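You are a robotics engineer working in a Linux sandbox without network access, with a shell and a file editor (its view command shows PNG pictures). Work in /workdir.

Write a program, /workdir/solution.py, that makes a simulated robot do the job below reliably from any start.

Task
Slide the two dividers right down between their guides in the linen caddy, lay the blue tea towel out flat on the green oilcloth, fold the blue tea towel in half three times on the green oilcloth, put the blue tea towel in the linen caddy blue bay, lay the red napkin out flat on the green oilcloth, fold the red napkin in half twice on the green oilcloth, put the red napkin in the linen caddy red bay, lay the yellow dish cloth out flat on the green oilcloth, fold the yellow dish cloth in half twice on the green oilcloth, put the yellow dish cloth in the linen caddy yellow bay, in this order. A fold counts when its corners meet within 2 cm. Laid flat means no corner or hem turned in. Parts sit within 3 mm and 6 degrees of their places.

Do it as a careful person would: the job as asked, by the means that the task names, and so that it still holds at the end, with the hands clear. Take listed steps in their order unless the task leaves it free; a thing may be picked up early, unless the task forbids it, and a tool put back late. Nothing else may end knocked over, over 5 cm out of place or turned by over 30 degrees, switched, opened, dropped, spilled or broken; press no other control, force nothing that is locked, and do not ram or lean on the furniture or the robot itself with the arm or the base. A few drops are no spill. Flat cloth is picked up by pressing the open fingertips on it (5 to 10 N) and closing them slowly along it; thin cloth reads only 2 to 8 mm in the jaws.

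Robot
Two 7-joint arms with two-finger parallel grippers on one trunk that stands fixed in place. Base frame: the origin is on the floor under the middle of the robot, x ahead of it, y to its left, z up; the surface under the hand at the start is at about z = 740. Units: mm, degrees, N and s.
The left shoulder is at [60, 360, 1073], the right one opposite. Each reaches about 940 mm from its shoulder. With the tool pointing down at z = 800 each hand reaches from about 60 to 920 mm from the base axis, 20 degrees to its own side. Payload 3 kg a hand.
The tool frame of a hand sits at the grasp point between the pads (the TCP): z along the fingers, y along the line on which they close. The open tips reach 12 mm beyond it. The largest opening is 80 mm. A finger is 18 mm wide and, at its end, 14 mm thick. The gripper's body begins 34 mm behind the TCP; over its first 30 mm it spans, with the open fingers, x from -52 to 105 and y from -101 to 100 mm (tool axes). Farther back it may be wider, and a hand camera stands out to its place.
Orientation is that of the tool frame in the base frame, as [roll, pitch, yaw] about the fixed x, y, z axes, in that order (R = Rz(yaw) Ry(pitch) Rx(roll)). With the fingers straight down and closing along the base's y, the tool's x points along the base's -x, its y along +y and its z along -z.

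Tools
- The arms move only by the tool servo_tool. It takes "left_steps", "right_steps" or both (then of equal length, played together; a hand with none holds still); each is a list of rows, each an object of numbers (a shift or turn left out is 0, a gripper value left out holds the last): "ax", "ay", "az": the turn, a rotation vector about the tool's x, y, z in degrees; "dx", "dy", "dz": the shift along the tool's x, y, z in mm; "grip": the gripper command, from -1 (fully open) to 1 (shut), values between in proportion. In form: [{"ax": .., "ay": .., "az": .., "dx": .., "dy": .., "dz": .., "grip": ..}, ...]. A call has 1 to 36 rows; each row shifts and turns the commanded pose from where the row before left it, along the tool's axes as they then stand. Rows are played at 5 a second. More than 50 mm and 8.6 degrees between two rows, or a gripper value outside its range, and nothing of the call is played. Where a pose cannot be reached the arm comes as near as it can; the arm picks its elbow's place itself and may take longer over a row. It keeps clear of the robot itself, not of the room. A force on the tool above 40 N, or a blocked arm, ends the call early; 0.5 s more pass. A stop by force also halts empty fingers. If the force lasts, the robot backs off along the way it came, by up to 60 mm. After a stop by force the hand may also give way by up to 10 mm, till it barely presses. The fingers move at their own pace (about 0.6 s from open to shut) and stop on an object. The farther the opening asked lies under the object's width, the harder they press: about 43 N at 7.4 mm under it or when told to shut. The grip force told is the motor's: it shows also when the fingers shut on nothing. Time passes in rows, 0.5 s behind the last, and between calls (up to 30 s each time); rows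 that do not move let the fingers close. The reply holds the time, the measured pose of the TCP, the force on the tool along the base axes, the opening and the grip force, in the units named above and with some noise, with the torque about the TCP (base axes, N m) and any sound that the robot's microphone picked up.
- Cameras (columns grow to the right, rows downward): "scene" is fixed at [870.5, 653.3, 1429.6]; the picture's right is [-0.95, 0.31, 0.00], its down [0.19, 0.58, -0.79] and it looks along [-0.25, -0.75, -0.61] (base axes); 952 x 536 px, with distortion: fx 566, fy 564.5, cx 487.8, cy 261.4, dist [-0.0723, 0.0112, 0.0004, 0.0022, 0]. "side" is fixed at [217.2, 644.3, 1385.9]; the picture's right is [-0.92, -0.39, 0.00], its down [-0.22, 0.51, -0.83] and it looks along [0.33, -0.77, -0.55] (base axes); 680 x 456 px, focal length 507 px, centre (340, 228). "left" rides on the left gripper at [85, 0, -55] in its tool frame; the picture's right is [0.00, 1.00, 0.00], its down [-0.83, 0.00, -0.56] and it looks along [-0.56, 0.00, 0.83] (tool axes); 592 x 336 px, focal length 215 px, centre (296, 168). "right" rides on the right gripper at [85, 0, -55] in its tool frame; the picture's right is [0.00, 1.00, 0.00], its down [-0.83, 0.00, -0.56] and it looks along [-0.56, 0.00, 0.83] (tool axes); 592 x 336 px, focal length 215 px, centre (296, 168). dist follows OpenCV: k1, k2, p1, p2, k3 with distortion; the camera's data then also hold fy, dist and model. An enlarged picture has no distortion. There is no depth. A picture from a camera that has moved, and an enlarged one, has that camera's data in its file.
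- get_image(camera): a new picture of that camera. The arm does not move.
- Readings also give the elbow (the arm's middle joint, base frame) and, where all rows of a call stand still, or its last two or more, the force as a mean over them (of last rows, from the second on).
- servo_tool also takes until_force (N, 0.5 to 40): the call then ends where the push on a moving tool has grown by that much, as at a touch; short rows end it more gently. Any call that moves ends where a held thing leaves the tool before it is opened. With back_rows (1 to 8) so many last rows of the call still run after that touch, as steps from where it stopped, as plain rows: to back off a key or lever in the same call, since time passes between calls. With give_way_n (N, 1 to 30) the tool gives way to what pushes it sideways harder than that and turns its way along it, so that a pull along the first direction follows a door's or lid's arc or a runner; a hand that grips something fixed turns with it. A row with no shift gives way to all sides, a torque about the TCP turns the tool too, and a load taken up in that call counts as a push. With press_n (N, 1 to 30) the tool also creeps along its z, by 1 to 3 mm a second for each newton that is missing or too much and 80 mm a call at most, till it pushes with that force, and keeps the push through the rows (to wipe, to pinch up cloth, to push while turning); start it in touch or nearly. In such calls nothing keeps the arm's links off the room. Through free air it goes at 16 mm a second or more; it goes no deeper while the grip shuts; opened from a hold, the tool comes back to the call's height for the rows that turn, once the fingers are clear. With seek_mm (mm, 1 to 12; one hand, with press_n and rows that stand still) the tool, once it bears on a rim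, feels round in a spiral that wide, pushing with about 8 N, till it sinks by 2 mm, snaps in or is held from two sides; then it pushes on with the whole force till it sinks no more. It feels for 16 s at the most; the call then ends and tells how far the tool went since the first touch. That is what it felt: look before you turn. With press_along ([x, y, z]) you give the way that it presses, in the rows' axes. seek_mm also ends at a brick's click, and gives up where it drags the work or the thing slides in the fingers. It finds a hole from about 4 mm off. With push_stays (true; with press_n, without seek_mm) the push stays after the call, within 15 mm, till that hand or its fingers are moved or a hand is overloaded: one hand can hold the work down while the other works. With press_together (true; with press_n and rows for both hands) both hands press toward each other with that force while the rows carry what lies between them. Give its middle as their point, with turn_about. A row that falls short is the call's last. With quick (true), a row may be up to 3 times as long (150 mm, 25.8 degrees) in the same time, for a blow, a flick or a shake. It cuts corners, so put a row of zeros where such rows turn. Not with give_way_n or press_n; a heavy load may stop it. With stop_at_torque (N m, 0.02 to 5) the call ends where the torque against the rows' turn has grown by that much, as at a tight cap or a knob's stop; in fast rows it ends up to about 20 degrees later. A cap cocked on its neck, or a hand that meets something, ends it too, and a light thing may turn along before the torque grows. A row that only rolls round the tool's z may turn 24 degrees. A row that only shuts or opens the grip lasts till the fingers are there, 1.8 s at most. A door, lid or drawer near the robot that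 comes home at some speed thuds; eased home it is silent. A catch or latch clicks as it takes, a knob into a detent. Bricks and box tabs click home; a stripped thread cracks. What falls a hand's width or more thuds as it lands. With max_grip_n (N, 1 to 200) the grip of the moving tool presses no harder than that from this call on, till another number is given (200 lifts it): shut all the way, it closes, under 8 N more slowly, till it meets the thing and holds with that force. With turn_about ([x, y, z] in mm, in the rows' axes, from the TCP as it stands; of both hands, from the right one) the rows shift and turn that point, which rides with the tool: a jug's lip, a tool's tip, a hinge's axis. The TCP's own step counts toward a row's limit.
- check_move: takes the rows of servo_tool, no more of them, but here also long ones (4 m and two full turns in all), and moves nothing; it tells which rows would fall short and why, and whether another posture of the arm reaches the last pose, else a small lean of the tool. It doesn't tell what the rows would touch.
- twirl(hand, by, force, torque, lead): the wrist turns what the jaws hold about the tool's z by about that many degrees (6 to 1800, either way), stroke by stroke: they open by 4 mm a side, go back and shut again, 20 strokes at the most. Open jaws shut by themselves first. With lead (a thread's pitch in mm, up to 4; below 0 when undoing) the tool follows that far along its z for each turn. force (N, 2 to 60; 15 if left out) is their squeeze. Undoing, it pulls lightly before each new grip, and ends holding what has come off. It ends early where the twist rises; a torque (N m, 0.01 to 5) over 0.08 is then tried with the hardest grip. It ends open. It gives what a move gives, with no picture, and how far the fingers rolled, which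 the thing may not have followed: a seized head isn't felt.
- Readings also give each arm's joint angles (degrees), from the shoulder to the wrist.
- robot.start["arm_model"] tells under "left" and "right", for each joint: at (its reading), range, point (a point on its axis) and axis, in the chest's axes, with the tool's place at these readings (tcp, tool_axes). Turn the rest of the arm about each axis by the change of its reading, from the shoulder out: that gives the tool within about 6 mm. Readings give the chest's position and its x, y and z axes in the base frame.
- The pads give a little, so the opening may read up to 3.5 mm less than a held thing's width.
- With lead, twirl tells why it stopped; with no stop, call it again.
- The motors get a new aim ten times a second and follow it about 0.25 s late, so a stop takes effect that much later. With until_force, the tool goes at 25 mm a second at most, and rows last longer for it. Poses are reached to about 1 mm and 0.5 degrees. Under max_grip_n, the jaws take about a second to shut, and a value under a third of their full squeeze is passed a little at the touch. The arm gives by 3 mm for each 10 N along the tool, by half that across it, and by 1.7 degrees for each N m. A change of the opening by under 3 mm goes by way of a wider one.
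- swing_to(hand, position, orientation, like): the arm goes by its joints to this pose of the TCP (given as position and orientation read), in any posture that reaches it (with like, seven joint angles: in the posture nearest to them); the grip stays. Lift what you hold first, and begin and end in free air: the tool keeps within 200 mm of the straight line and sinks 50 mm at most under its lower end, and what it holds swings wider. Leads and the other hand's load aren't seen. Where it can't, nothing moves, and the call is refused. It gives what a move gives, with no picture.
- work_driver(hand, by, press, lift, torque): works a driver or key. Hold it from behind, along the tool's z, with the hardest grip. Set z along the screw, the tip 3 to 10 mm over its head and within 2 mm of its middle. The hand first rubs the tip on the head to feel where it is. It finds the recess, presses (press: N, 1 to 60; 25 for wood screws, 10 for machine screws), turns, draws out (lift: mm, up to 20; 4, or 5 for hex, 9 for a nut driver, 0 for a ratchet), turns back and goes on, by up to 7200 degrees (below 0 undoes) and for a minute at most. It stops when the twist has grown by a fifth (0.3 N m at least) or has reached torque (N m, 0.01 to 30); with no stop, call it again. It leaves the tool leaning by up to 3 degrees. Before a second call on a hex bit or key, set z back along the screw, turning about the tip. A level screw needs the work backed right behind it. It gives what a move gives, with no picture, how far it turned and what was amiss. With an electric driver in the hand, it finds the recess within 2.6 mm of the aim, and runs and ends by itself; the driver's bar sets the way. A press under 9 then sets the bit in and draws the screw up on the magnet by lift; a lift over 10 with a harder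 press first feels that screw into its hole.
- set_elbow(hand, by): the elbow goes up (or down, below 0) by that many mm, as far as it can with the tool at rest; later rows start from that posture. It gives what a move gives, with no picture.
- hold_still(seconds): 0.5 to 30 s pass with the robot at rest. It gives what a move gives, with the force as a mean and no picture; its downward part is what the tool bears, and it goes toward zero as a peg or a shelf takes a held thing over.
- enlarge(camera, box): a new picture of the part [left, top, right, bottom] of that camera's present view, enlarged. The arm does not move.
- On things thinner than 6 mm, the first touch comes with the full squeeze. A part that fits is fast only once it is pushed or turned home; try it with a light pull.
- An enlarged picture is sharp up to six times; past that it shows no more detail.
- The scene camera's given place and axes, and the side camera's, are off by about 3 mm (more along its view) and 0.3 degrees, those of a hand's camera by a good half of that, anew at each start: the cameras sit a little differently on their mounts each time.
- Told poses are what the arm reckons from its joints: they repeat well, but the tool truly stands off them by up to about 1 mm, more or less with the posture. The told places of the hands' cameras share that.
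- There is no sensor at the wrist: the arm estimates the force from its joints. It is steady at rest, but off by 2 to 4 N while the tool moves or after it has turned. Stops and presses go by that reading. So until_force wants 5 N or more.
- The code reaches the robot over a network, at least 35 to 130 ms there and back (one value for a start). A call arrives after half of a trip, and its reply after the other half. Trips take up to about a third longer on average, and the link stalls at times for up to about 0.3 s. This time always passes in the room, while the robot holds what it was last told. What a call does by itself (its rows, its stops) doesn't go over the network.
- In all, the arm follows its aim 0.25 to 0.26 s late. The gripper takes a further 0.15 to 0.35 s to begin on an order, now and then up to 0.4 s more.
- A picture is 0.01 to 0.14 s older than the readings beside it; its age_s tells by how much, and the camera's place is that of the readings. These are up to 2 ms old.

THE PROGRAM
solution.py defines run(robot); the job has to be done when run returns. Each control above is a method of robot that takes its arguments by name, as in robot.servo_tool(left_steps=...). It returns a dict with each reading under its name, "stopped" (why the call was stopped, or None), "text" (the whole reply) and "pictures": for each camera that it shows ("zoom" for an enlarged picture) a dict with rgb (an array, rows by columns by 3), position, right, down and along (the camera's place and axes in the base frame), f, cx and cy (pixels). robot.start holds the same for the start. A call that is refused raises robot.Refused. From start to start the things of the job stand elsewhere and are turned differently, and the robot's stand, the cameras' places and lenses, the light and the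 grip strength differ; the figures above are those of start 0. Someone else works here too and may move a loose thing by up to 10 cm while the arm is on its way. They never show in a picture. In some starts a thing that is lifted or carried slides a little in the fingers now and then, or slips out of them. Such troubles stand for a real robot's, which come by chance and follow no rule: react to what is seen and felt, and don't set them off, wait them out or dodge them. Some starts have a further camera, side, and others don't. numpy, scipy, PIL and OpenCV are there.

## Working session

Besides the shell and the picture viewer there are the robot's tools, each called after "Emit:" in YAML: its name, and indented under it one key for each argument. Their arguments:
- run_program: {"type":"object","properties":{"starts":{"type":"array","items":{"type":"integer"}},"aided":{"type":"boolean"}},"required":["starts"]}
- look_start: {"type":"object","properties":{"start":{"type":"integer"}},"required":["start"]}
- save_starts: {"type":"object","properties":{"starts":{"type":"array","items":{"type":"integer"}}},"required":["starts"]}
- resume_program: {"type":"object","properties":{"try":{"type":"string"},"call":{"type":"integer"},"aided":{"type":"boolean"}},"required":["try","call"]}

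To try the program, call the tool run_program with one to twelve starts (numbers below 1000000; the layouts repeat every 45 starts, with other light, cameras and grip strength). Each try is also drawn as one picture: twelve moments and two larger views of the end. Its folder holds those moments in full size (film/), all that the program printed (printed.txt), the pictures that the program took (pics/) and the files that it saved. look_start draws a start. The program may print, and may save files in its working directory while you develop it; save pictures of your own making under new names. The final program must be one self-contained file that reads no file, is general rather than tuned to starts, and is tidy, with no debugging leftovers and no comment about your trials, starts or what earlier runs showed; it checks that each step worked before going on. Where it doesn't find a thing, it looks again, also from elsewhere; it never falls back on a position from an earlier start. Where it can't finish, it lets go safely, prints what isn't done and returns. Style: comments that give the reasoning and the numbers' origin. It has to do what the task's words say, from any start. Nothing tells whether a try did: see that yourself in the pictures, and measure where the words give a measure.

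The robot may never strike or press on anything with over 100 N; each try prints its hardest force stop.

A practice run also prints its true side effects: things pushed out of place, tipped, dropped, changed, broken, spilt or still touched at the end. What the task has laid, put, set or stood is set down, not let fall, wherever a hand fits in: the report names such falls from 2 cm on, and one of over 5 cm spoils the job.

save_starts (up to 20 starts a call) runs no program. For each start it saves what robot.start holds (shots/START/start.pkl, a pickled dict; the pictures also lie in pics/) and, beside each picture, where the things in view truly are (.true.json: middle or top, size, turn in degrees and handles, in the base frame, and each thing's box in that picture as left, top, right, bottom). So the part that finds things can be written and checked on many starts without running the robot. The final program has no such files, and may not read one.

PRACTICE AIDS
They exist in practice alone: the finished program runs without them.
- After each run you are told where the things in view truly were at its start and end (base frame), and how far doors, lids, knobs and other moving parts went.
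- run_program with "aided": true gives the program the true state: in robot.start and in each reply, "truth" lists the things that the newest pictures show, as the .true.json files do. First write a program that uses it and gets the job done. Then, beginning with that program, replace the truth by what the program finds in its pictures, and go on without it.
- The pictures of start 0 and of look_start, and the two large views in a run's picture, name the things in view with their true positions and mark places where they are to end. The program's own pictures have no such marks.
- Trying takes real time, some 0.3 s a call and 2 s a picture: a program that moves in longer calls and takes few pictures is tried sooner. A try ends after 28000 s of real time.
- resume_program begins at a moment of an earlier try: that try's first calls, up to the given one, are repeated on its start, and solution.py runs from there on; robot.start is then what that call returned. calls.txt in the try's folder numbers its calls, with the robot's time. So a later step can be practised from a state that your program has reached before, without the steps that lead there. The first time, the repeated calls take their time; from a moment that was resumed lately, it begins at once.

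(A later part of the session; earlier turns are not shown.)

Emit:
run_program:
  starts: [200,201,202,203,204,205,206,207,208,209,210,211]

```text
start 200: the program ran to its end; ended at 1056 s after 619 calls; force stops 4, the hardest at 40 N; side effects: none; picture: runs/077_start200/film.png
truly, at the start (base frame, mm): divider middle [810.0, -168.0, 769.0], turned 86.0 degrees; divider middle [860.0, -172.0, 769.0], turned 86.0 degrees; blue tea towel middle [624.0, -93.0, 759.0], its own corners [[606.0, -229.0, 750.0], [576.0, -111.0, 741.0], [646.0, 4.0, 741.0], [749.0, -137.0, 743.0]], 29% lying open; green oilcloth top [571.0, -90.0, 740.0], turned 90.0 degrees; linen caddy blue bay top [476.0, -445.0, 746.0], turned 90.0 degrees; red napkin middle [491.0, 202.0, 756.0], its own corners [[498.0, 127.0, 740.0], [579.0, 212.0, 745.0], [538.0, 331.0, 741.0], [406.0, 175.0, 741.0]], 33% lying open; linen caddy red bay top [814.0, -445.0, 746.0], turned 90.0 degrees; yellow dish cloth middle [773.0, 222.0, 759.0], its own corners [[870.0, 185.0, 758.0], [838.0, 237.0, 741.0], [750.0, 204.0, 781.0], [740.0, 134.0, 741.0]], 26% lying open; linen caddy yellow bay top [636.0, -445.0, 746.0], turned 90.0 degrees; linen caddy middle [654.0, -445.0, 762.0], turned -90.0 degrees; green baguette pizza middle [566.0, 461.0, 761.0], turned 88.0 degrees; serving board middle [566.0, 495.0, 746.0], turned 90.0 degrees; red baguette pizza middle [566.0, 529.0, 761.0], turned 93.0 degrees
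truly, at the end (base frame, mm): divider middle [552.0, -445.0, 769.0], turned 90.0 degrees; divider middle [721.0, -444.0, 769.0], turned 90.0 degrees; blue tea towel middle [475.0, -441.0, 753.0], its own corners [[421.0, -379.0, 762.0], [419.0, -379.0, 760.0], [430.0, -372.0, 752.0], [431.0, -374.0, 747.0]], 14% lying open; green oilcloth top [571.0, -90.0, 740.0], turned 90.0 degrees; linen caddy blue bay top [476.0, -445.0, 746.0], turned 90.0 degrees; red napkin middle [818.0, -435.0, 756.0], its own corners [[758.0, -381.0, 747.0], [748.0, -381.0, 753.0], [748.0, -369.0, 762.0], [797.0, -425.0, 764.0]], 23% lying open; linen caddy red bay top [814.0, -445.0, 746.0], turned 90.0 degrees; yellow dish cloth middle [630.0, -445.0, 752.0], its own corners [[564.0, -392.0, 747.0], [563.0, -404.0, 748.0], [575.0, -372.0, 758.0], [566.0, -396.0, 756.0]], 28% lying open; linen caddy yellow bay top [636.0, -445.0, 746.0], turned 90.0 degrees; linen caddy middle [654.0, -445.0, 762.0], turned -90.0 degrees; divider stand middle [831.0, -170.0, 750.0], turned 87.0 degrees
truly, parts that move: pizza box inner wall turns from 90 (shut) to 0 (open) degrees: -0 at the start, -0 to -0 on the way, -0 at the end; pizza box wall top turns from 90 (shut) to 0 (open) degrees: -0 at the start, -0 to -0 on the way, -0 at the end; pizza box left front ear turns from 90 (shut) to 0 (open) degrees: -0 at the start, -0 to -0 on the way, -0 at the end
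Both dividers are in.
The blue tea towel lies flat.
The blue tea towel is folded.
The blue tea towel is in its bay.
The red napkin lies flat.
The red napkin is folded.
The red napkin is in its bay.
The yellow dish cloth lies flat.
The yellow dish cloth is folded.
The yellow dish cloth is in its bay.

start 201: the program ran to its end; ended at 939 s after 553 calls; force stops 3, the hardest at 40 N; side effects: none; picture: runs/077_start201/film.png
truly, at the start (base frame, mm): divider middle [737.0, -182.0, 769.0], turned 115.0 degrees; divider middle [783.0, -161.0, 769.0], turned 115.0 degrees; blue tea towel middle [543.0, -86.0, 759.0], its own corners [[505.0, -220.0, 741.0], [495.0, -92.0, 741.0], [531.0, 3.0, 741.0], [699.0, -84.0, 742.0]], 31% lying open; linen caddy blue bay top [426.0, -445.0, 746.0], turned 90.0 degrees; red napkin middle [449.0, 225.0, 757.0], its own corners [[456.0, 135.0, 741.0], [545.0, 234.0, 767.0], [465.0, 357.0, 762.0], [364.0, 179.0, 741.0]], 33% lying open; linen caddy red bay top [764.0, -445.0, 746.0], turned 90.0 degrees; yellow dish cloth middle [717.0, 256.0, 756.0], its own corners [[811.0, 267.0, 749.0], [755.0, 297.0, 741.0], [645.0, 250.0, 742.0], [735.0, 147.0, 741.0]], 26% lying open; linen caddy yellow bay top [586.0, -445.0, 746.0], turned 90.0 degrees; linen caddy middle [604.0, -445.0, 762.0], turned -90.0 degrees; divider stand middle [760.0, -172.0, 750.0], turned 115.0 degrees
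truly, at the end (base frame, mm): divider middle [502.0, -446.0, 769.0], turned 90.0 degrees; divider middle [671.0, -447.0, 769.0], turned 90.0 degrees; blue tea towel middle [426.0, -446.0, 754.0], its own corners [[371.0, -389.0, 770.0], [366.0, -384.0, 769.0], [385.0, -377.0, 752.0], [385.0, -377.0, 747.0]], 14% lying open; green oilcloth top [521.0, -90.0, 740.0], turned 90.0 degrees; linen caddy blue bay top [427.0, -446.0, 746.0], turned 90.0 degrees; red napkin middle [770.0, -439.0, 750.0], its own corners [[697.0, -371.0, 748.0], [692.0, -375.0, 751.0], [695.0, -373.0, 753.0], [712.0, -401.0, 771.0]], 25% lying open; linen caddy red bay top [765.0, -447.0, 746.0], turned 90.0 degrees; yellow dish cloth middle [584.0, -448.0, 751.0], its own corners [[540.0, -381.0, 749.0], [524.0, -400.0, 756.0], [519.0, -383.0, 747.0], [522.0, -394.0, 758.0]], 29% lying open; linen caddy yellow bay top [587.0, -446.0, 746.0], turned 90.0 degrees; linen caddy middle [605.0, -446.0, 762.0], turned -90.0 degrees; divider stand middle [759.0, -172.0, 750.0], turned 115.0 degrees
truly, parts that move: pizza box inner wall turns from 90 (shut) to 0 (open) degrees: -0 at the start, -0 to -0 on the way, -0 at the end; pizza box wall top turns from 90 (shut) to 0 (open) degrees: -0 at the start, -0 to -0 on the way, -0 at the end
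Both dividers are in.
The blue tea towel lies flat.
The blue tea towel is folded.
The blue tea towel is in its bay.
The red napkin lies flat.
The red napkin is folded.
The red napkin is in its bay.
Laying the yellow dish cloth out anew: the pinch missed.
The yellow dish cloth lies flat.
The yellow dish cloth is folded.
The yellow dish cloth is in its bay.

start 202: the program ran to its end; ended at 1024 s after 628 calls; force stops 0; side effects: none; picture: runs/077_start202/film.png
truly, at the start (base frame, mm): divider middle [809.0, -134.0, 769.0], turned 58.0 degrees; divider middle [851.0, -161.0, 769.0], turned 58.0 degrees; blue tea towel middle [576.0, -64.0, 762.0], its own corners [[574.0, -177.0, 746.0], [530.0, -70.0, 741.0], [585.0, 50.0, 743.0], [723.0, -58.0, 744.0]], 23% lying open; green oilcloth top [571.0, -40.0, 740.0], turned 90.0 degrees; linen caddy blue bay top [476.0, -395.0, 746.0], turned 90.0 degrees; red napkin middle [494.0, 280.0, 756.0], its own corners [[500.0, 211.0, 741.0], [569.0, 328.0, 758.0], [515.0, 414.0, 741.0], [415.0, 235.0, 741.0]], 33% lying open; linen caddy red bay top [814.0, -395.0, 746.0], turned 90.0 degrees; yellow dish cloth middle [753.0, 314.0, 756.0], its own corners [[845.0, 342.0, 749.0], [796.0, 354.0, 742.0], [758.0, 268.0, 765.0], [755.0, 202.0, 746.0]], 24% lying open; linen caddy yellow bay top [636.0, -395.0, 746.0], turned 90.0 degrees; linen caddy middle [654.0, -395.0, 762.0], turned -90.0 degrees; divider stand middle [830.0, -147.0, 750.0], turned 58.0 degrees; green baguette pizza middle [566.0, 511.0, 761.0], turned 88.0 degrees
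truly, at the end (base frame, mm): divider middle [552.0, -394.0, 769.0], turned 90.0 degrees; divider middle [720.0, -395.0, 769.0], turned 90.0 degrees; blue tea towel middle [479.0, -397.0, 757.0], its own corners [[433.0, -337.0, 751.0], [434.0, -339.0, 749.0], [429.0, -331.0, 778.0], [430.0, -336.0, 764.0]], 14% lying open; green oilcloth top [571.0, -40.0, 740.0], turned 90.0 degrees; linen caddy blue bay top [476.0, -395.0, 746.0], turned 90.0 degrees; red napkin middle [812.0, -384.0, 754.0], its own corners [[732.0, -330.0, 754.0], [733.0, -340.0, 748.0], [728.0, -330.0, 747.0], [736.0, -345.0, 754.0]], 24% lying open; linen caddy red bay top [814.0, -395.0, 746.0], turned 90.0 degrees; yellow dish cloth middle [631.0, -391.0, 751.0], its own corners [[570.0, -341.0, 749.0], [584.0, -347.0, 756.0], [564.0, -336.0, 765.0], [571.0, -343.0, 747.0]], 27% lying open; linen caddy yellow bay top [636.0, -395.0, 746.0], turned 90.0 degrees; linen caddy middle [654.0, -395.0, 762.0], turned -90.0 degrees; divider stand middle [837.0, -154.0, 750.0], turned 61.0 degrees
truly, parts that move: pizza box inner wall turns from 90 (shut) to 0 (open) degrees: -0 at the start, -0 to -0 on the way, -0 at the end; pizza box right front ear turns from 90 (shut) to 0 (open) degrees: -0 at the start, -0 to -0 on the way, -0 at the end
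Both dividers are in.
Laying the blue tea towel out anew: the cloth slipped out.
The blue tea towel lies flat.
The blue tea towel is folded.
The blue tea towel is in its bay.
The red napkin lies flat.
The red napkin is folded.
The red napkin is in its bay.
Laying the yellow dish cloth out anew: the yellow dish cloth is out of reach.
The yellow dish cloth lies flat.
The yellow dish cloth is folded.
The yellow dish cloth is in its bay.

start 203: the program ran to its end; ended at 1072 s after 632 calls; force stops 2, the hardest at 40 N; side effects: none; picture: runs/077_start203/film.png
truly, at the start (base frame, mm): divider middle [789.0, -250.0, 769.0], turned 97.0 degrees; divider middle [839.0, -244.0, 769.0], turned 97.0 degrees; blue tea towel middle [580.0, -132.0, 760.0], its own corners [[587.0, -253.0, 750.0], [531.0, -157.0, 741.0], [535.0, -32.0, 750.0], [718.0, -145.0, 744.0]], 26% lying open; green oilcloth top [521.0, -140.0, 740.0], turned 90.0 degrees; linen caddy blue bay top [426.0, -495.0, 746.0], turned 90.0 degrees; red napkin middle [435.0, 163.0, 759.0], its own corners [[454.0, 109.0, 741.0], [503.0, 212.0, 761.0], [437.0, 303.0, 741.0], [349.0, 146.0, 748.0]], 37% lying open; linen caddy red bay top [764.0, -495.0, 746.0], turned 90.0 degrees; yellow dish cloth middle [672.0, 233.0, 755.0], its own corners [[773.0, 238.0, 749.0], [704.0, 286.0, 742.0], [600.0, 168.0, 741.0], [700.0, 118.0, 759.0]], 38% lying open; linen caddy yellow bay top [586.0, -495.0, 746.0], turned 90.0 degrees; green baguette pizza middle [516.0, 411.0, 761.0], turned 88.0 degrees; linen caddy middle [604.0, -495.0, 762.0], turned -90.0 degrees; serving board middle [516.0, 445.0, 746.0], turned 90.0 degrees; red baguette pizza middle [516.0, 479.0, 761.0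], turned 93.0 degrees; divider stand middle [814.0, -247.0, 750.0], turned 97.0 degrees
truly, at the end (base frame, mm): divider middle [502.0, -495.0, 769.0], turned 90.0 degrees; divider middle [670.0, -494.0, 769.0], turned 90.0 degrees; blue tea towel middle [432.0, -493.0, 756.0], its own corners [[375.0, -430.0, 751.0], [374.0, -439.0, 768.0], [377.0, -440.0, 747.0], [379.0, -443.0, 750.0]], 14% lying open; green oilcloth top [521.0, -140.0, 740.0], turned 90.0 degrees; linen caddy blue bay top [426.0, -495.0, 746.0], turned 90.0 degrees; red napkin middle [758.0, -486.0, 749.0], its own corners [[681.0, -426.0, 749.0], [681.0, -422.0, 750.0], [685.0, -420.0, 749.0], [682.0, -429.0, 753.0]], 26% lying open; linen caddy red bay top [764.0, -495.0, 746.0], turned 90.0 degrees; yellow dish cloth middle [582.0, -493.0, 750.0], its own corners [[518.0, -432.0, 747.0], [519.0, -451.0, 756.0], [518.0, -441.0, 752.0], [517.0, -433.0, 748.0]], 27% lying open; linen caddy yellow bay top [586.0, -495.0, 746.0], turned 90.0 degrees; linen caddy middle [604.0, -495.0, 762.0], turned -90.0 degrees; divider stand middle [813.0, -247.0, 750.0], turned 96.0 degrees
truly, parts that move: pizza box inner wall turns from 90 (shut) to 0 (open) degrees: -0 at the start, -0 to -0 on the way, -0 at the end; pizza box wall top turns from 90 (shut) to 0 (open) degrees: -0 at the start, -0 to -0 on the way, -0 at the end; pizza box front wall turns from 90 (shut) to 0 (open) degrees: -0 at the start, -0 to -0 on the way, -0 at the end
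Both dividers are in.
The blue tea towel lies flat.
The blue tea towel is folded.
The blue tea towel is in its bay.
The red napkin lies flat.
Starting the red napkin over: a fold of the red napkin came out uneven.
The red napkin lies flat.
The red napkin is folded.
The red napkin is in its bay.
The yellow dish cloth lies flat.
The yellow dish cloth is folded.
The yellow dish cloth is in its bay.

start 204: the program ran to its end; ended at 914 s after 533 calls; force stops 1, the hardest at 40 N; side effects: none; picture: runs/077_start204/film.png
truly, at the start (base frame, mm): divider middle [822.0, -61.0, 769.0], turned 71.0 degrees; divider middle [870.0, -78.0, 769.0], turned 71.0 degrees; blue tea towel middle [574.0, -101.0, 756.0], its own corners [[535.0, -224.0, 744.0], [519.0, -111.0, 741.0], [612.0, -17.0, 741.0], [693.0, -159.0, 743.0]], 30% lying open; green oilcloth top [571.0, -90.0, 740.0], turned 90.0 degrees; linen caddy blue bay top [476.0, -445.0, 746.0], turned 90.0 degrees; red napkin middle [509.0, 222.0, 756.0], its own corners [[539.0, 142.0, 741.0], [581.0, 248.0, 763.0], [507.0, 366.0, 741.0], [391.0, 170.0, 741.0]], 34% lying open; linen caddy red bay top [814.0, -445.0, 746.0], turned 90.0 degrees; yellow dish cloth middle [727.0, 198.0, 759.0], its own corners [[829.0, 225.0, 744.0], [768.0, 240.0, 741.0], [723.0, 181.0, 802.0], [755.0, 91.0, 749.0]], 27% lying open; linen caddy yellow bay top [636.0, -445.0, 746.0], turned 90.0 degrees; linen caddy middle [654.0, -445.0, 762.0], turned -90.0 degrees; green baguette pizza middle [566.0, 461.0, 761.0], turned 88.0 degrees; serving board middle [566.0, 495.0, 746.0], turned 90.0 degrees; divider stand middle [846.0, -70.0, 750.0], turned 71.0 degrees; red baguette pizza middle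 [566.0, 529.0, 761.0], turned 93.0 degrees
truly, at the end (base frame, mm): divider middle [552.0, -445.0, 769.0], turned 90.0 degrees; divider middle [720.0, -444.0, 769.0], turned 90.0 degrees; blue tea towel middle [477.0, -451.0, 754.0], its own corners [[435.0, -384.0, 752.0], [437.0, -381.0, 751.0], [433.0, -384.0, 768.0], [431.0, -381.0, 759.0]], 14% lying open; green oilcloth top [571.0, -90.0, 740.0], turned 90.0 degrees; linen caddy blue bay top [476.0, -445.0, 746.0], turned 90.0 degrees; red napkin middle [814.0, -436.0, 749.0], its own corners [[743.0, -372.0, 748.0], [743.0, -369.0, 749.0], [737.0, -376.0, 750.0], [742.0, -370.0, 747.0]], 26% lying open; linen caddy red bay top [814.0, -445.0, 746.0], turned 90.0 degrees; yellow dish cloth middle [635.0, -440.0, 751.0], its own corners [[575.0, -380.0, 747.0], [573.0, -384.0, 748.0], [575.0, -377.0, 753.0], [573.0, -388.0, 761.0]], 27% lying open; linen caddy yellow bay top [636.0, -445.0, 746.0], turned 90.0 degrees; linen caddy middle [654.0, -445.0, 762.0], turned -90.0 degrees; divider stand middle [820.0, -65.0, 750.0], turned 73.0 degrees
truly, parts that move: pizza box inner wall turns from 90 (shut) to 0 (open) degrees: -0 at the start, -0 to -0 on the way, -0 at the end
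Both dividers are in.
The blue tea towel lies flat.
The blue tea towel is folded.
The blue tea towel is in its bay.
The red napkin lies flat.
The red napkin is folded.
The red napkin is in its bay.
The yellow dish cloth lies flat.
The yellow dish cloth is folded.
The yellow dish cloth is in its bay.

start 205: the program ran to its end; ended at 953 s after 550 calls; force stops 0; side effects: none; picture: runs/077_start205/film.png
truly, at the start (base frame, mm): divider middle [811.0, -196.0, 769.0], turned 65.0 degrees; divider middle [856.0, -217.0, 769.0], turned 65.0 degrees; blue tea towel middle [578.0, -101.0, 760.0], its own corners [[538.0, -215.0, 741.0], [509.0, -92.0, 741.0], [642.0, -18.0, 741.0], [703.0, -141.0, 741.0]], 25% lying open; green oilcloth top [571.0, -90.0, 740.0], turned 90.0 degrees; linen caddy blue bay top [476.0, -445.0, 746.0], turned 90.0 degrees; red napkin middle [494.0, 221.0, 758.0], its own corners [[509.0, 120.0, 741.0], [576.0, 211.0, 767.0], [524.0, 349.0, 741.0], [407.0, 183.0, 741.0]], 31% lying open; linen caddy red bay top [814.0, -445.0, 746.0], turned 90.0 degrees; yellow dish cloth middle [733.0, 219.0, 753.0], its own corners [[851.0, 206.0, 746.0], [799.0, 231.0, 741.0], [650.0, 177.0, 741.0], [729.0, 105.0, 743.0]], 40% lying open; linen caddy yellow bay top [636.0, -445.0, 746.0], turned 90.0 degrees; linen caddy middle [654.0, -445.0, 762.0], turned -90.0 degrees; divider stand middle [834.0, -207.0, 750.0], turned 65.0 degrees; green baguette pizza middle [566.0, 461.0, 761.0], turned 88.0 degrees; serving board middle [566.0, 495.0, 746.0], turned 90.0 degrees; red baguette pizza middle [566.0, 529.0, 761.0], turned 93.0 degrees
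truly, at the end (base frame, mm): divider middle [553.0, -445.0, 769.0], turned 90.0 degrees; divider middle [720.0, -444.0, 769.0], turned 90.0 degrees; blue tea towel middle [478.0, -445.0, 754.0], its own corners [[430.0, -377.0, 749.0], [431.0, -377.0, 747.0], [426.0, -384.0, 772.0], [426.0, -382.0, 771.0]], 14% lying open; green oilcloth top [571.0, -90.0, 740.0], turned 90.0 degrees; linen caddy blue bay top [476.0, -445.0, 746.0], turned 90.0 degrees; red napkin middle [812.0, -426.0, 754.0], its own corners [[729.0, -375.0, 748.0], [744.0, -386.0, 757.0], [732.0, -377.0, 747.0], [732.0, -376.0, 748.0]], 22% lying open; linen caddy red bay top [814.0, -445.0, 746.0], turned 90.0 degrees; yellow dish cloth middle [634.0, -441.0, 751.0], its own corners [[572.0, -385.0, 753.0], [572.0, -391.0, 747.0], [573.0, -386.0, 748.0], [574.0, -382.0, 749.0]], 26% lying open; linen caddy yellow bay top [636.0, -445.0, 746.0], turned 90.0 degrees; linen caddy middle [654.0, -445.0, 762.0], turned -90.0 degrees; divider stand middle [830.0, -204.0, 750.0], turned 67.0 degrees
truly, parts that move: pizza box inner wall turns from 90 (shut) to 0 (open) degrees: -0 at the start, -0 to -0 on the way, -0 at the end; pizza box wall top turns from 90 (shut) to 0 (open) degrees: -0 at the start, -0 to -0 on the way, -0 at the end; pizza box front wall turns from 90 (shut) to 0 (open) degrees: -0 at the start, -0 to -0 on the way, -0 at the end
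Trying the divider again: an edge is not where it was expected.
Both dividers are in.
The blue tea towel lies flat.
The blue tea towel is folded.
The blue tea towel is in its bay.
The red napkin lies flat.
The red napkin is folded.
The red napkin is in its bay.
The yellow dish cloth lies flat.
The yellow dish cloth is folded.
The yellow dish cloth is in its bay.

start 206: the program ran to its end; ended at 1950 s after 1084 calls; force stops 33, the hardest at 40 N; side effects: none; picture: runs/077_start206/film.png
truly, at the start (base frame, mm): divider middle [734.0, -206.0, 769.0], turned 121.0 degrees; divider middle [777.0, -180.0, 769.0], turned 121.0 degrees; blue tea towel middle [475.0, -94.0, 762.0], its own corners [[438.0, -218.0, 746.0], [416.0, -102.0, 741.0], [489.0, 8.0, 742.0], [580.0, -158.0, 744.0]], 25% lying open; green oilcloth top [471.0, -90.0, 740.0], turned 90.0 degrees; linen caddy blue bay top [376.0, -445.0, 746.0], turned 90.0 degrees; red napkin middle [398.0, 230.0, 758.0], its own corners [[412.0, 150.0, 741.0], [494.0, 227.0, 769.0], [402.0, 374.0, 759.0], [333.0, 200.0, 741.0]], 33% lying open; linen caddy red bay top [714.0, -445.0, 746.0], turned 90.0 degrees; yellow dish cloth middle [639.0, 308.0, 755.0], its own corners [[760.0, 300.0, 744.0], [706.0, 317.0, 741.0], [575.0, 269.0, 741.0], [634.0, 197.0, 742.0]], 40% lying open; linen caddy yellow bay top [536.0, -445.0, 746.0], turned 90.0 degrees; linen caddy middle [554.0, -445.0, 762.0], turned -90.0 degrees; divider stand middle [755.0, -193.0, 750.0], turned 121.0 degrees; green baguette pizza middle [466.0, 461.0, 761.0], turned 88.0 degrees
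truly, at the end (base frame, mm): divider middle [452.0, -445.0, 769.0], turned 90.0 degrees; divider middle [620.0, -445.0, 769.0], turned 90.0 degrees; blue tea towel middle [382.0, -450.0, 755.0], its own corners [[337.0, -379.0, 769.0], [334.0, -374.0, 763.0], [334.0, -393.0, 751.0], [334.0, -391.0, 747.0]], 14% lying open; green oilcloth top [471.0, -90.0, 740.0], turned 90.0 degrees; linen caddy blue bay top [376.0, -445.0, 746.0], turned 90.0 degrees; red napkin middle [378.0, -39.0, 746.0], its own corners [[327.0, -240.0, 742.0], [375.0, 31.0, 743.0], [446.0, 131.0, 750.0], [454.0, -21.0, 741.0]], 40% lying open; linen caddy red bay top [714.0, -445.0, 746.0], turned 90.0 degrees; yellow dish cloth middle [639.0, 308.0, 755.0], its own corners [[760.0, 300.0, 744.0], [706.0, 317.0, 741.0], [575.0, 269.0, 741.0], [634.0, 197.0, 742.0]], 40% lying open; linen caddy yellow bay top [536.0, -445.0, 746.0], turned 90.0 degrees; linen caddy middle [554.0, -445.0, 762.0], turned -90.0 degrees; divider stand middle [752.0, -195.0, 750.0], turned 121.0 degrees
truly, parts that move: pizza box inner wall turns from 90 (shut) to 0 (open) degrees: -0 at the start, -0 to -0 on the way, -0 at the end; pizza box wall top turns from 90 (shut) to 0 (open) degrees: -0 at the start, -0 to -0 on the way, -0 at the end
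Both dividers are in.
The blue tea towel lies flat.
The blue tea towel is folded.
The blue tea towel is in its bay.
Laying the red napkin out anew: the arms would meet.
Laying the red napkin out anew: the pinch missed.
Giving up: the red napkin could not be laid flat. Not done: folding and stowing the red napkin, folding and stowing the yellow dish cloth.

start 207: the program ran to its end; ended at 1112 s after 629 calls; force stops 1, the hardest at 40 N; side effects: none; picture: runs/077_start207/film.png
truly, at the start (base frame, mm): divider middle [797.0, -247.0, 769.0], turned 68.0 degrees; divider middle [843.0, -266.0, 769.0], turned 68.0 degrees; blue tea towel middle [515.0, -112.0, 761.0], its own corners [[476.0, -211.0, 747.0], [477.0, -111.0, 741.0], [505.0, -13.0, 741.0], [603.0, -208.0, 743.0]], 22% lying open; green oilcloth top [521.0, -140.0, 740.0], turned 90.0 degrees; linen caddy blue bay top [426.0, -495.0, 746.0], turned 90.0 degrees; red napkin middle [451.0, 225.0, 757.0], its own corners [[459.0, 177.0, 741.0], [540.0, 240.0, 756.0], [474.0, 364.0, 741.0], [346.0, 191.0, 741.0]], 34% lying open; linen caddy red bay top [764.0, -495.0, 746.0], turned 90.0 degrees; yellow dish cloth middle [719.0, 204.0, 755.0], its own corners [[819.0, 237.0, 752.0], [763.0, 243.0, 741.0], [719.0, 162.0, 767.0], [717.0, 86.0, 747.0]], 28% lying open; linen caddy yellow bay top [586.0, -495.0, 746.0], turned 90.0 degrees; linen caddy middle [604.0, -495.0, 762.0], turned -90.0 degrees; green baguette pizza middle [516.0, 411.0, 761.0], turned 88.0 degrees; divider stand middle [820.0, -256.0, 750.0], turned 68.0 degrees
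truly, at the end (base frame, mm): divider middle [503.0, -495.0, 769.0], turned 90.0 degrees; divider middle [669.0, -495.0, 769.0], turned 90.0 degrees; blue tea towel middle [433.0, -497.0, 757.0], its own corners [[383.0, -443.0, 753.0], [383.0, -444.0, 751.0], [386.0, -426.0, 778.0], [382.0, -428.0, 777.0]], 14% lying open; green oilcloth top [521.0, -140.0, 740.0], turned 90.0 degrees; linen caddy blue bay top [426.0, -495.0, 746.0], turned 90.0 degrees; red napkin middle [765.0, -490.0, 752.0], its own corners [[702.0, -420.0, 757.0], [682.0, -449.0, 747.0], [709.0, -422.0, 772.0], [711.0, -418.0, 769.0]], 26% lying open; linen caddy red bay top [764.0, -495.0, 746.0], turned 90.0 degrees; yellow dish cloth middle [589.0, -492.0, 757.0], its own corners [[531.0, -448.0, 749.0], [532.0, -455.0, 750.0], [537.0, -422.0, 747.0], [534.0, -431.0, 755.0]], 25% lying open; linen caddy yellow bay top [586.0, -495.0, 746.0], turned 90.0 degrees; linen caddy middle [604.0, -495.0, 762.0], turned -90.0 degrees; divider stand middle [819.0, -256.0, 750.0], turned 69.0 degrees
truly, parts that move: pizza box inner wall turns from 90 (shut) to 0 (open) degrees: -0 at the start, -0 to -0 on the way, -0 at the end; pizza box wall top turns from 90 (shut) to 0 (open) degrees: -0 at the start, -0 to -0 on the way, -0 at the end; pizza box front wall turns from 90 (shut) to 0 (open) degrees: -0 at the start, -0 to -0 on the way, -0 at the end; pizza box right front ear turns from 90 (shut) to 0 (open) degrees: -0 at the start, -0 to -0 on the way, -0 at the end
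Both dividers are in.
The blue tea towel lies flat.
The blue tea towel is folded.
The blue tea towel is in its bay.
Laying the red napkin out anew: stopped in row 4 (right hand): the held thing left the tool; the commanded pose is now the measured one.
Laying the red napkin out anew: the cloth slipped out.
The red napkin lies flat.
The red napkin is folded.
The red napkin is in its bay.
The yellow dish cloth lies flat.
The yellow dish cloth is folded.
The yellow dish cloth is in its bay.

start 208: the program ran to its end; ended at 1981 s after 1169 calls; force stops 10, the hardest at 46 N; side effects: none; picture: runs/077_start208/film.png
truly, at the start (base frame, mm): divider middle [782.0, -223.0, 769.0], turned 57.0 degrees; divider middle [823.0, -250.0, 769.0], turned 57.0 degrees; blue tea towel middle [504.0, -95.0, 759.0], its own corners [[516.0, -228.0, 751.0], [485.0, -133.0, 741.0], [504.0, 21.0, 741.0], [632.0, -118.0, 744.0]], 27% lying open; green oilcloth top [521.0, -140.0, 740.0], turned 90.0 degrees; linen caddy blue bay top [426.0, -495.0, 746.0], turned 90.0 degrees; red napkin middle [450.0, 211.0, 760.0], its own corners [[454.0, 161.0, 741.0], [532.0, 240.0, 751.0], [450.0, 330.0, 741.0], [344.0, 181.0, 741.0]], 26% lying open; linen caddy red bay top [764.0, -495.0, 746.0], turned 90.0 degrees; yellow dish cloth middle [729.0, 234.0, 751.0], its own corners [[842.0, 231.0, 751.0], [795.0, 253.0, 741.0], [634.0, 198.0, 741.0], [727.0, 112.0, 742.0]], 42% lying open; linen caddy yellow bay top [586.0, -495.0, 746.0], turned 90.0 degrees; linen caddy middle [604.0, -495.0, 762.0], turned -90.0 degrees; divider stand middle [802.0, -237.0, 750.0], turned 57.0 degrees; green baguette pizza middle [516.0, 411.0, 761.0], turned 88.0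 degrees
truly, at the end (base frame, mm): divider middle [502.0, -495.0, 769.0], turned 90.0 degrees; divider middle [671.0, -494.0, 769.0], turned 90.0 degrees; blue tea towel middle [434.0, -494.0, 759.0], its own corners [[386.0, -432.0, 750.0], [389.0, -432.0, 748.0], [407.0, -437.0, 787.0], [399.0, -418.0, 770.0]], 13% lying open; green oilcloth top [521.0, -140.0, 740.0], turned 90.0 degrees; linen caddy blue bay top [426.0, -495.0, 746.0], turned 90.0 degrees; red napkin middle [759.0, -487.0, 751.0], its own corners [[692.0, -431.0, 769.0], [682.0, -431.0, 747.0], [683.0, -428.0, 756.0], [721.0, -445.0, 756.0]], 26% lying open; linen caddy red bay top [764.0, -495.0, 746.0], turned 90.0 degrees; yellow dish cloth middle [589.0, -491.0, 752.0], its own corners [[537.0, -407.0, 749.0], [539.0, -437.0, 750.0], [521.0, -456.0, 747.0], [524.0, -456.0, 749.0]], 30% lying open; linen caddy yellow bay top [586.0, -495.0, 746.0], turned 90.0 degrees; linen caddy middle [604.0, -495.0, 762.0], turned -90.0 degrees; divider stand middle [802.0, -236.0, 750.0], turned 59.0 degrees
truly, parts that move: pizza box inner wall turns from 90 (shut) to 0 (open) degrees: -0 at the start, -0 to -0 on the way, -0 at the end; pizza box wall top turns from 90 (shut) to 0 (open) degrees: -0 at the start, -0 to -0 on the way, -0 at the end; pizza box left front ear turns from 90 (shut) to 0 (open) degrees: -0 at the start, -0 to -0 on the way, -0 at the end
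Both dividers are in.
The blue tea towel lies flat.
The blue tea towel is folded.
The blue tea towel is in its bay.
The red napkin lies flat.
Starting the red napkin over: a fold of the red napkin came out uneven.
Laying the red napkin out anew: stopped in row 4 (right hand): the held thing left the tool; the commanded pose is now the measured one.
Not done well: the red napkin has a corner turned in.
The red napkin lies flat.
Not done well: a fold of the red napkin came out uneven.
The red napkin is folded.
The red napkin is in its bay.
Laying the yellow dish cloth out anew: stopped in row 7 (right hand): the force on the tool passed its limit at 40 N (the readings are from after the stop); the commanded pose is now the measured one.
The yellow dish cloth lies flat.
The yellow dish cloth is folded.
The yellow dish cloth is in its bay.

start 209: the program ran to its end; ended at 914 s after 535 calls; force stops 3, the hardest at 40 N; side effects: none; picture: runs/077_start209/film.png
truly, at the start (base frame, mm): divider middle [785.0, -145.0, 769.0], turned 73.0 degrees; divider middle [833.0, -160.0, 769.0], turned 73.0 degrees; blue tea towel middle [555.0, -49.0, 762.0], its own corners [[526.0, -179.0, 745.0], [508.0, -65.0, 741.0], [589.0, 26.0, 741.0], [626.0, -114.0, 752.0]], 26% lying open; green oilcloth top [521.0, -40.0, 740.0], turned 90.0 degrees; linen caddy blue bay top [426.0, -395.0, 746.0], turned 90.0 degrees; red napkin middle [455.0, 229.0, 756.0], its own corners [[463.0, 180.0, 741.0], [545.0, 257.0, 764.0], [454.0, 359.0, 741.0], [348.0, 197.0, 741.0]], 32% lying open; linen caddy red bay top [764.0, -395.0, 746.0], turned 90.0 degrees; yellow dish cloth middle [705.0, 264.0, 754.0], its own corners [[817.0, 304.0, 746.0], [759.0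, 303.0, 741.0], [567.0, 241.0, 741.0], [720.0, 151.0, 742.0]], 41% lying open; linen caddy yellow bay top [586.0, -395.0, 746.0], turned 90.0 degrees; linen caddy middle [604.0, -395.0, 762.0], turned -90.0 degrees; green baguette pizza middle [516.0, 511.0, 761.0], turned 88.0 degrees; serving board middle [516.0, 545.0, 746.0], turned 90.0 degrees; red baguette pizza middle [516.0, 579.0, 761.0], turned 93.0 degrees; divider stand middle [809.0, -152.0, 750.0], turned 73.0 degrees
truly, at the end (base frame, mm): divider middle [502.0, -394.0, 769.0], turned 90.0 degrees; divider middle [669.0, -394.0, 769.0], turned 90.0 degrees; blue tea towel middle [431.0, -394.0, 754.0], its own corners [[388.0, -335.0, 770.0], [384.0, -334.0, 766.0], [384.0, -325.0, 754.0], [385.0, -326.0, 747.0]], 14% lying open; green oilcloth top [521.0, -40.0, 740.0], turned 90.0 degrees; linen caddy blue bay top [426.0, -395.0, 746.0], turned 90.0 degrees; red napkin middle [763.0, -388.0, 749.0], its own corners [[689.0, -333.0, 748.0], [685.0, -334.0, 757.0], [685.0, -335.0, 758.0], [686.0, -331.0, 747.0]], 26% lying open; linen caddy red bay top [764.0, -395.0, 746.0], turned 90.0 degrees; yellow dish cloth middle [588.0, -399.0, 750.0], its own corners [[527.0, -357.0, 749.0], [525.0, -357.0, 747.0], [530.0, -335.0, 747.0], [538.0, -320.0, 747.0]], 29% lying open; linen caddy yellow bay top [586.0, -395.0, 746.0], turned 90.0 degrees; linen caddy middle [604.0, -395.0, 762.0], turned -90.0 degrees; divider stand middle [807.0, -151.0, 750.0], turned 75.0 degrees
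truly, parts that move: pizza box inner wall turns from 90 (shut) to 0 (open) degrees: -0 at the start, -0 to -0 on the way, -0 at the end
Both dividers are in.
The blue tea towel lies flat.
The blue tea towel is folded.
The blue tea towel is in its bay.
The red napkin lies flat.
The red napkin is folded.
The red napkin is in its bay.
The yellow dish cloth lies flat.
The yellow dish cloth is folded.
The yellow dish cloth is in its bay.

start 210: the program ran to its end; ended at 848 s after 513 calls; force stops 0; side effects: none; picture: runs/077_start210/film.png
truly, at the start (base frame, mm): divider middle [839.0, -219.0, 769.0], turned 104.0 degrees; divider middle [887.0, -207.0, 769.0], turned 104.0 degrees; blue tea towel middle [550.0, -68.0, 759.0], its own corners [[501.0, -170.0, 747.0], [479.0, -66.0, 741.0], [539.0, 29.0, 741.0], [664.0, -146.0, 773.0]], 28% lying open; green oilcloth top [571.0, -90.0, 740.0], turned 90.0 degrees; linen caddy blue bay top [476.0, -445.0, 746.0], turned 90.0 degrees; red napkin middle [501.0, 231.0, 758.0], its own corners [[513.0, 190.0, 741.0], [564.0, 281.0, 757.0], [508.0, 374.0, 741.0], [432.0, 215.0, 741.0]], 39% lying open; linen caddy red bay top [814.0, -445.0, 746.0], turned 90.0 degrees; yellow dish cloth middle [753.0, 254.0, 759.0], its own corners [[856.0, 293.0, 745.0], [779.0, 308.0, 741.0], [713.0, 201.0, 752.0], [775.0, 163.0, 741.0]], 26% lying open; linen caddy yellow bay top [636.0, -445.0, 746.0], turned 90.0 degrees; linen caddy middle [654.0, -445.0, 762.0], turned -90.0 degrees; green baguette pizza middle [566.0, 461.0, 761.0], turned 88.0 degrees; divider stand middle [863.0, -213.0, 750.0], turned 104.0 degrees; serving board middle [566.0, 495.0, 746.0], turned 90.0 degrees; red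 baguette pizza middle [566.0, 529.0, 761.0], turned 93.0 degrees
truly, at the end (base frame, mm): divider middle [553.0, -445.0, 769.0], turned 90.0 degrees; divider middle [721.0, -445.0, 769.0], turned 90.0 degrees; blue tea towel middle [477.0, -444.0, 754.0], its own corners [[428.0, -376.0, 750.0], [427.0, -381.0, 747.0], [422.0, -381.0, 766.0], [419.0, -381.0, 754.0]], 14% lying open; green oilcloth top [571.0, -90.0, 740.0], turned 90.0 degrees; linen caddy blue bay top [476.0, -445.0, 746.0], turned 90.0 degrees; red napkin middle [822.0, -428.0, 755.0], its own corners [[755.0, -378.0, 760.0], [754.0, -378.0, 759.0], [746.0, -370.0, 753.0], [747.0, -373.0, 751.0]], 22% lying open; linen caddy red bay top [814.0, -445.0, 746.0], turned 90.0 degrees; yellow dish cloth middle [640.0, -442.0, 750.0], its own corners [[578.0, -386.0, 754.0], [579.0, -383.0, 751.0], [578.0, -384.0, 748.0], [579.0, -387.0, 747.0]], 27% lying open; linen caddy yellow bay top [636.0, -445.0, 746.0], turned 90.0 degrees; linen caddy middle [654.0, -445.0, 762.0], turned -90.0 degrees; divider stand middle [859.0, -216.0, 750.0], turned 105.0 degrees
truly, parts that move: pizza box inner wall turns from 90 (shut) to 0 (open) degrees: -0 at the start, -0 to -0 on the way, -0 at the end; pizza box wall top turns from 90 (shut) to 0 (open) degrees: -0 at the start, -0 to -0 on the way, -0 at the end; pizza box right front ear turns from 90 (shut) to 0 (open) degrees: -0 at the start, -0 to -0 on the way, -0 at the end
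Both dividers are in.
The blue tea towel lies flat.
The blue tea towel is folded.
The blue tea towel is in its bay.
The red napkin lies flat.
The red napkin is folded.
The red napkin is in its bay.
The yellow dish cloth lies flat.
The yellow dish cloth is folded.
The yellow dish cloth is in its bay.

start 211: the program ran to its end; ended at 1169 s after 696 calls; force stops 3, the hardest at 40 N; side effects: none; picture: runs/077_start211/film.png
truly, at the start (base frame, mm): divider middle [779.0, -234.0, 769.0], turned 116.0 degrees; divider middle [824.0, -212.0, 769.0], turned 116.0 degrees; blue tea towel middle [489.0, -119.0, 761.0], its own corners [[473.0, -244.0, 741.0], [442.0, -129.0, 741.0], [484.0, -18.0, 741.0], [511.0, -158.0, 795.0]], 26% lying open; green oilcloth top [521.0, -140.0, 740.0], turned 90.0 degrees; linen caddy blue bay top [426.0, -495.0, 746.0], turned 90.0 degrees; red napkin middle [451.0, 205.0, 758.0], its own corners [[463.0, 152.0, 742.0], [521.0, 255.0, 750.0], [416.0, 339.0, 741.0], [348.0, 129.0, 741.0]], 34% lying open; linen caddy red bay top [764.0, -495.0, 746.0], turned 90.0 degrees; yellow dish cloth middle [702.0, 213.0, 753.0], its own corners [[801.0, 252.0, 748.0], [750.0, 266.0, 741.0], [645.0, 134.0, 741.0], [710.0, 112.0, 742.0]], 32% lying open; linen caddy yellow bay top [586.0, -495.0, 746.0], turned 90.0 degrees; linen caddy middle [604.0, -495.0, 762.0], turned -90.0 degrees; green baguette pizza middle [516.0, 411.0, 761.0], turned 88.0 degrees
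truly, at the end (base frame, mm): divider middle [502.0, -495.0, 769.0], turned 90.0 degrees; divider middle [671.0, -494.0, 769.0], turned 90.0 degrees; blue tea towel middle [419.0, -493.0, 754.0], its own corners [[369.0, -426.0, 749.0], [370.0, -430.0, 754.0], [354.0, -434.0, 768.0], [354.0, -448.0, 768.0]], 16% lying open; green oilcloth top [521.0, -140.0, 740.0], turned 90.0 degrees; linen caddy blue bay top [426.0, -495.0, 746.0], turned 90.0 degrees; red napkin middle [767.0, -484.0, 754.0], its own corners [[700.0, -416.0, 765.0], [695.0, -432.0, 759.0], [681.0, -450.0, 749.0], [687.0, -457.0, 762.0]], 25% lying open; linen caddy red bay top [764.0, -495.0, 746.0], turned 90.0 degrees; yellow dish cloth middle [586.0, -491.0, 752.0], its own corners [[514.0, -445.0, 747.0], [517.0, -455.0, 749.0], [531.0, -420.0, 751.0], [522.0, -449.0, 752.0]], 28% lying open; linen caddy yellow bay top [586.0, -495.0, 746.0], turned 90.0 degrees; linen caddy middle [604.0, -495.0, 762.0], turned -90.0 degrees; divider stand middle [798.0, -225.0, 750.0], turned 116.0 degrees
truly, parts that move: pizza box inner wall turns from 90 (shut) to 0 (open) degrees: -0 at the start, -0 to -0 on the way, -0 at the end; pizza box wall top turns from 90 (shut) to 0 (open) degrees: -0 at the start, -0 to -0 on the way, -0 at the end; pizza box front wall turns from 90 (shut) to 0 (open) degrees: -0 at the start, -0 to -0 on the way, -0 at the end
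Both dividers are in.
The blue tea towel lies flat.
The blue tea towel is folded.
The blue tea towel is in its bay.
Laying the red napkin out anew: the pinch missed.
Laying the red napkin out anew: the pinch missed.
Laying the red napkin out anew: the pinch missed.
Laying the red napkin out anew: the cloth slipped out.
Laying the red napkin out anew: the cloth slipped out.
Laying the red napkin out anew: the cloth slipped out.
The red napkin lies flat.
The red napkin is folded.
The red napkin is in its bay.
Laying the yellow dish cloth out anew: stopped in row 1 (right hand): the held thing left the tool; the commanded pose is now the measured one.
The yellow dish cloth lies flat.
The yellow dish cloth is folded.
The yellow dish cloth is in its bay.
```

```bash
cd /workdir; for d in runs/077_start*; do echo "== $d $(tail -1 $d/calls.txt)"; cut -c1-170 $d/printed.txt; done
```

```text
== runs/077_start200 619 1055.9 s swing_to
Both dividers are in.
The blue tea towel lies flat.
The blue tea towel is folded.
The blue tea towel is in its bay.
The red napkin lies flat.
The red napkin is folded.
The red napkin is in its bay.
The yellow dish cloth lies flat.
The yellow dish cloth is folded.
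The yellow dish cloth is in its bay.
== runs/077_start201 553 939.0 s swing_to
Both dividers are in.
The blue tea towel lies flat.
The blue tea towel is folded.
The blue tea towel is in its bay.
The red napkin lies flat.
The red napkin is folded.
The red napkin is in its bay.
Laying the yellow dish cloth out anew: the pinch missed.
The yellow dish cloth lies flat.
The yellow dish cloth is folded.
The yellow dish cloth is in its bay.
== runs/077_start202 628 1023.6 s servo_tool
Both dividers are in.
Laying the blue tea towel out anew: the cloth slipped out.
The blue tea towel lies flat.
The blue tea towel is folded.
The blue tea towel is in its bay.
The red napkin lies flat.
The red napkin is folded.
The red napkin is in its bay.
Laying the yellow dish cloth out anew: the yellow dish cloth is out of reach.
The yellow dish cloth lies flat.
The yellow dish cloth is folded.
The yellow dish cloth is in its bay.
== runs/077_start203 632 1072.3 s swing_to
Both dividers are in.
The blue tea towel lies flat.
The blue tea towel is folded.
The blue tea towel is in its bay.
The red napkin lies flat.
Starting the red napkin over: a fold of the red napkin came out uneven.
The red napkin lies flat.
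The red napkin is folded.
The red napkin is in its bay.
The yellow dish cloth lies flat.
The yellow dish cloth is folded.
The yellow dish cloth is in its bay.
== runs/077_start204 533 913.8 s servo_tool
Both dividers are in.
The blue tea towel lies flat.
The blue tea towel is folded.
The blue tea towel is in its bay.
The red napkin lies flat.
The red napkin is folded.
The red napkin is in its bay.
The yellow dish cloth lies flat.
The yellow dish cloth is folded.
The yellow dish cloth is in its bay.
== runs/077_start205 550 953.3 s servo_tool
Trying the divider again: an edge is not where it was expected.
Both dividers are in.
The blue tea towel lies flat.
The blue tea towel is folded.
The blue tea towel is in its bay.
The red napkin lies flat.
The red napkin is folded.
The red napkin is in its bay.
The yellow dish cloth lies flat.
The yellow dish cloth is folded.
The yellow dish cloth is in its bay.
== runs/077_start206 1084 1950.2 s servo_tool
Both dividers are in.
The blue tea towel lies flat.
The blue tea towel is folded.
The blue tea towel is in its bay.
Laying the red napkin out anew: the arms would meet.
Laying the red napkin out anew: the pinch missed.
Giving up: the red napkin could not be laid flat. Not done: folding and stowing the red napkin, folding and stowing the yellow dish cloth.
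== runs/077_start207 629 1112.4 s swing_to
Both dividers are in.
The blue tea towel lies flat.
The blue tea towel is folded.
The blue tea towel is in its bay.
Laying the red napkin out anew: stopped in row 4 (right hand): the held thing left the tool; the commanded pose is now the measured one.
Laying the red napkin out anew: the cloth slipped out.
The red napkin lies flat.
The red napkin is folded.
The red napkin is in its bay.
The yellow dish cloth lies flat.
The yellow dish cloth is folded.
The yellow dish cloth is in its bay.
== runs/077_start208 1169 1980.9 s swing_to
Both dividers are in.
The blue tea towel lies flat.
The blue tea towel is folded.
The blue tea towel is in its bay.
The red napkin lies flat.
Starting the red napkin over: a fold of the red napkin came out uneven.
Laying the red napkin out anew: stopped in row 4 (right hand): the held thing left the tool; the commanded pose is now the measured one.
Not done well: the red napkin has a corner turned in.
The red napkin lies flat.
Not done well: a fold of the red napkin came out uneven.
The red napkin is folded.
The red napkin is in its bay.
Laying the yellow dish cloth out anew: stopped in row 7 (right hand): the force on the tool passed its limit at 40 N (the readings are from after the stop); the commanded
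The yellow dish cloth lies flat.
The yellow dish cloth is folded.
The yellow dish cloth is in its bay.
== runs/077_start209 535 914.1 s servo_tool
Both dividers are in.
The blue tea towel lies flat.
The blue tea towel is folded.
The blue tea towel is in its bay.
The red napkin lies flat.
The red napkin is folded.
The red napkin is in its bay.
The yellow dish cloth lies flat.
The yellow dish cloth is folded.
The yellow dish cloth is in its bay.
== runs/077_start210 513 847.9 s servo_tool
Both dividers are in.
The blue tea towel lies flat.
The blue tea towel is folded.
The blue tea towel is in its bay.
The red napkin lies flat.
The red napkin is folded.
The red napkin is in its bay.
The yellow dish cloth lies flat.
The yellow dish cloth is folded.
The yellow dish cloth is in its bay.
== runs/077_start211 696 1168.9 s swing_to
Both dividers are in.
The blue tea towel lies flat.
The blue tea towel is folded.
The blue tea towel is in its bay.
Laying the red napkin out anew: the pinch missed.
Laying the red napkin out anew: the pinch missed.
Laying the red napkin out anew: the pinch missed.
Laying the red napkin out anew: the cloth slipped out.
Laying the red napkin out anew: the cloth slipped out.
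Laying the red napkin out anew: the cloth slipped out.
The red napkin lies flat.
The red napkin is folded.
The red napkin is in its bay.
Laying the yellow dish cloth out anew: stopped in row 1 (right hand): the held thing left the tool; the commanded pose is now the measured one.
The yellow dish cloth lies flat.
The yellow dish cloth is folded.
The yellow dish cloth is in its bay.
```

```bash
cd /workdir; cmp solution.py old/final_A.py && echo same; wc -l solution.py; ls runs | grep 077; ls runs/077_start200; grep -n "GIVE_UP" solution.py
```

```text
same
2396 solution.py
077_start200
077_start201
077_start202
077_start203
077_start204
077_start205
077_start206
077_start207
077_start208
077_start209
077_start210
077_start211
calls.txt
film
film.png
pics
printed.txt
solution.py
773:    GIVE_UP = 2200.0                        # seconds; about twice what the job takes with no mishap
1972:            if self.arms.state["time_s"] > self.bench.GIVE_UP:
```

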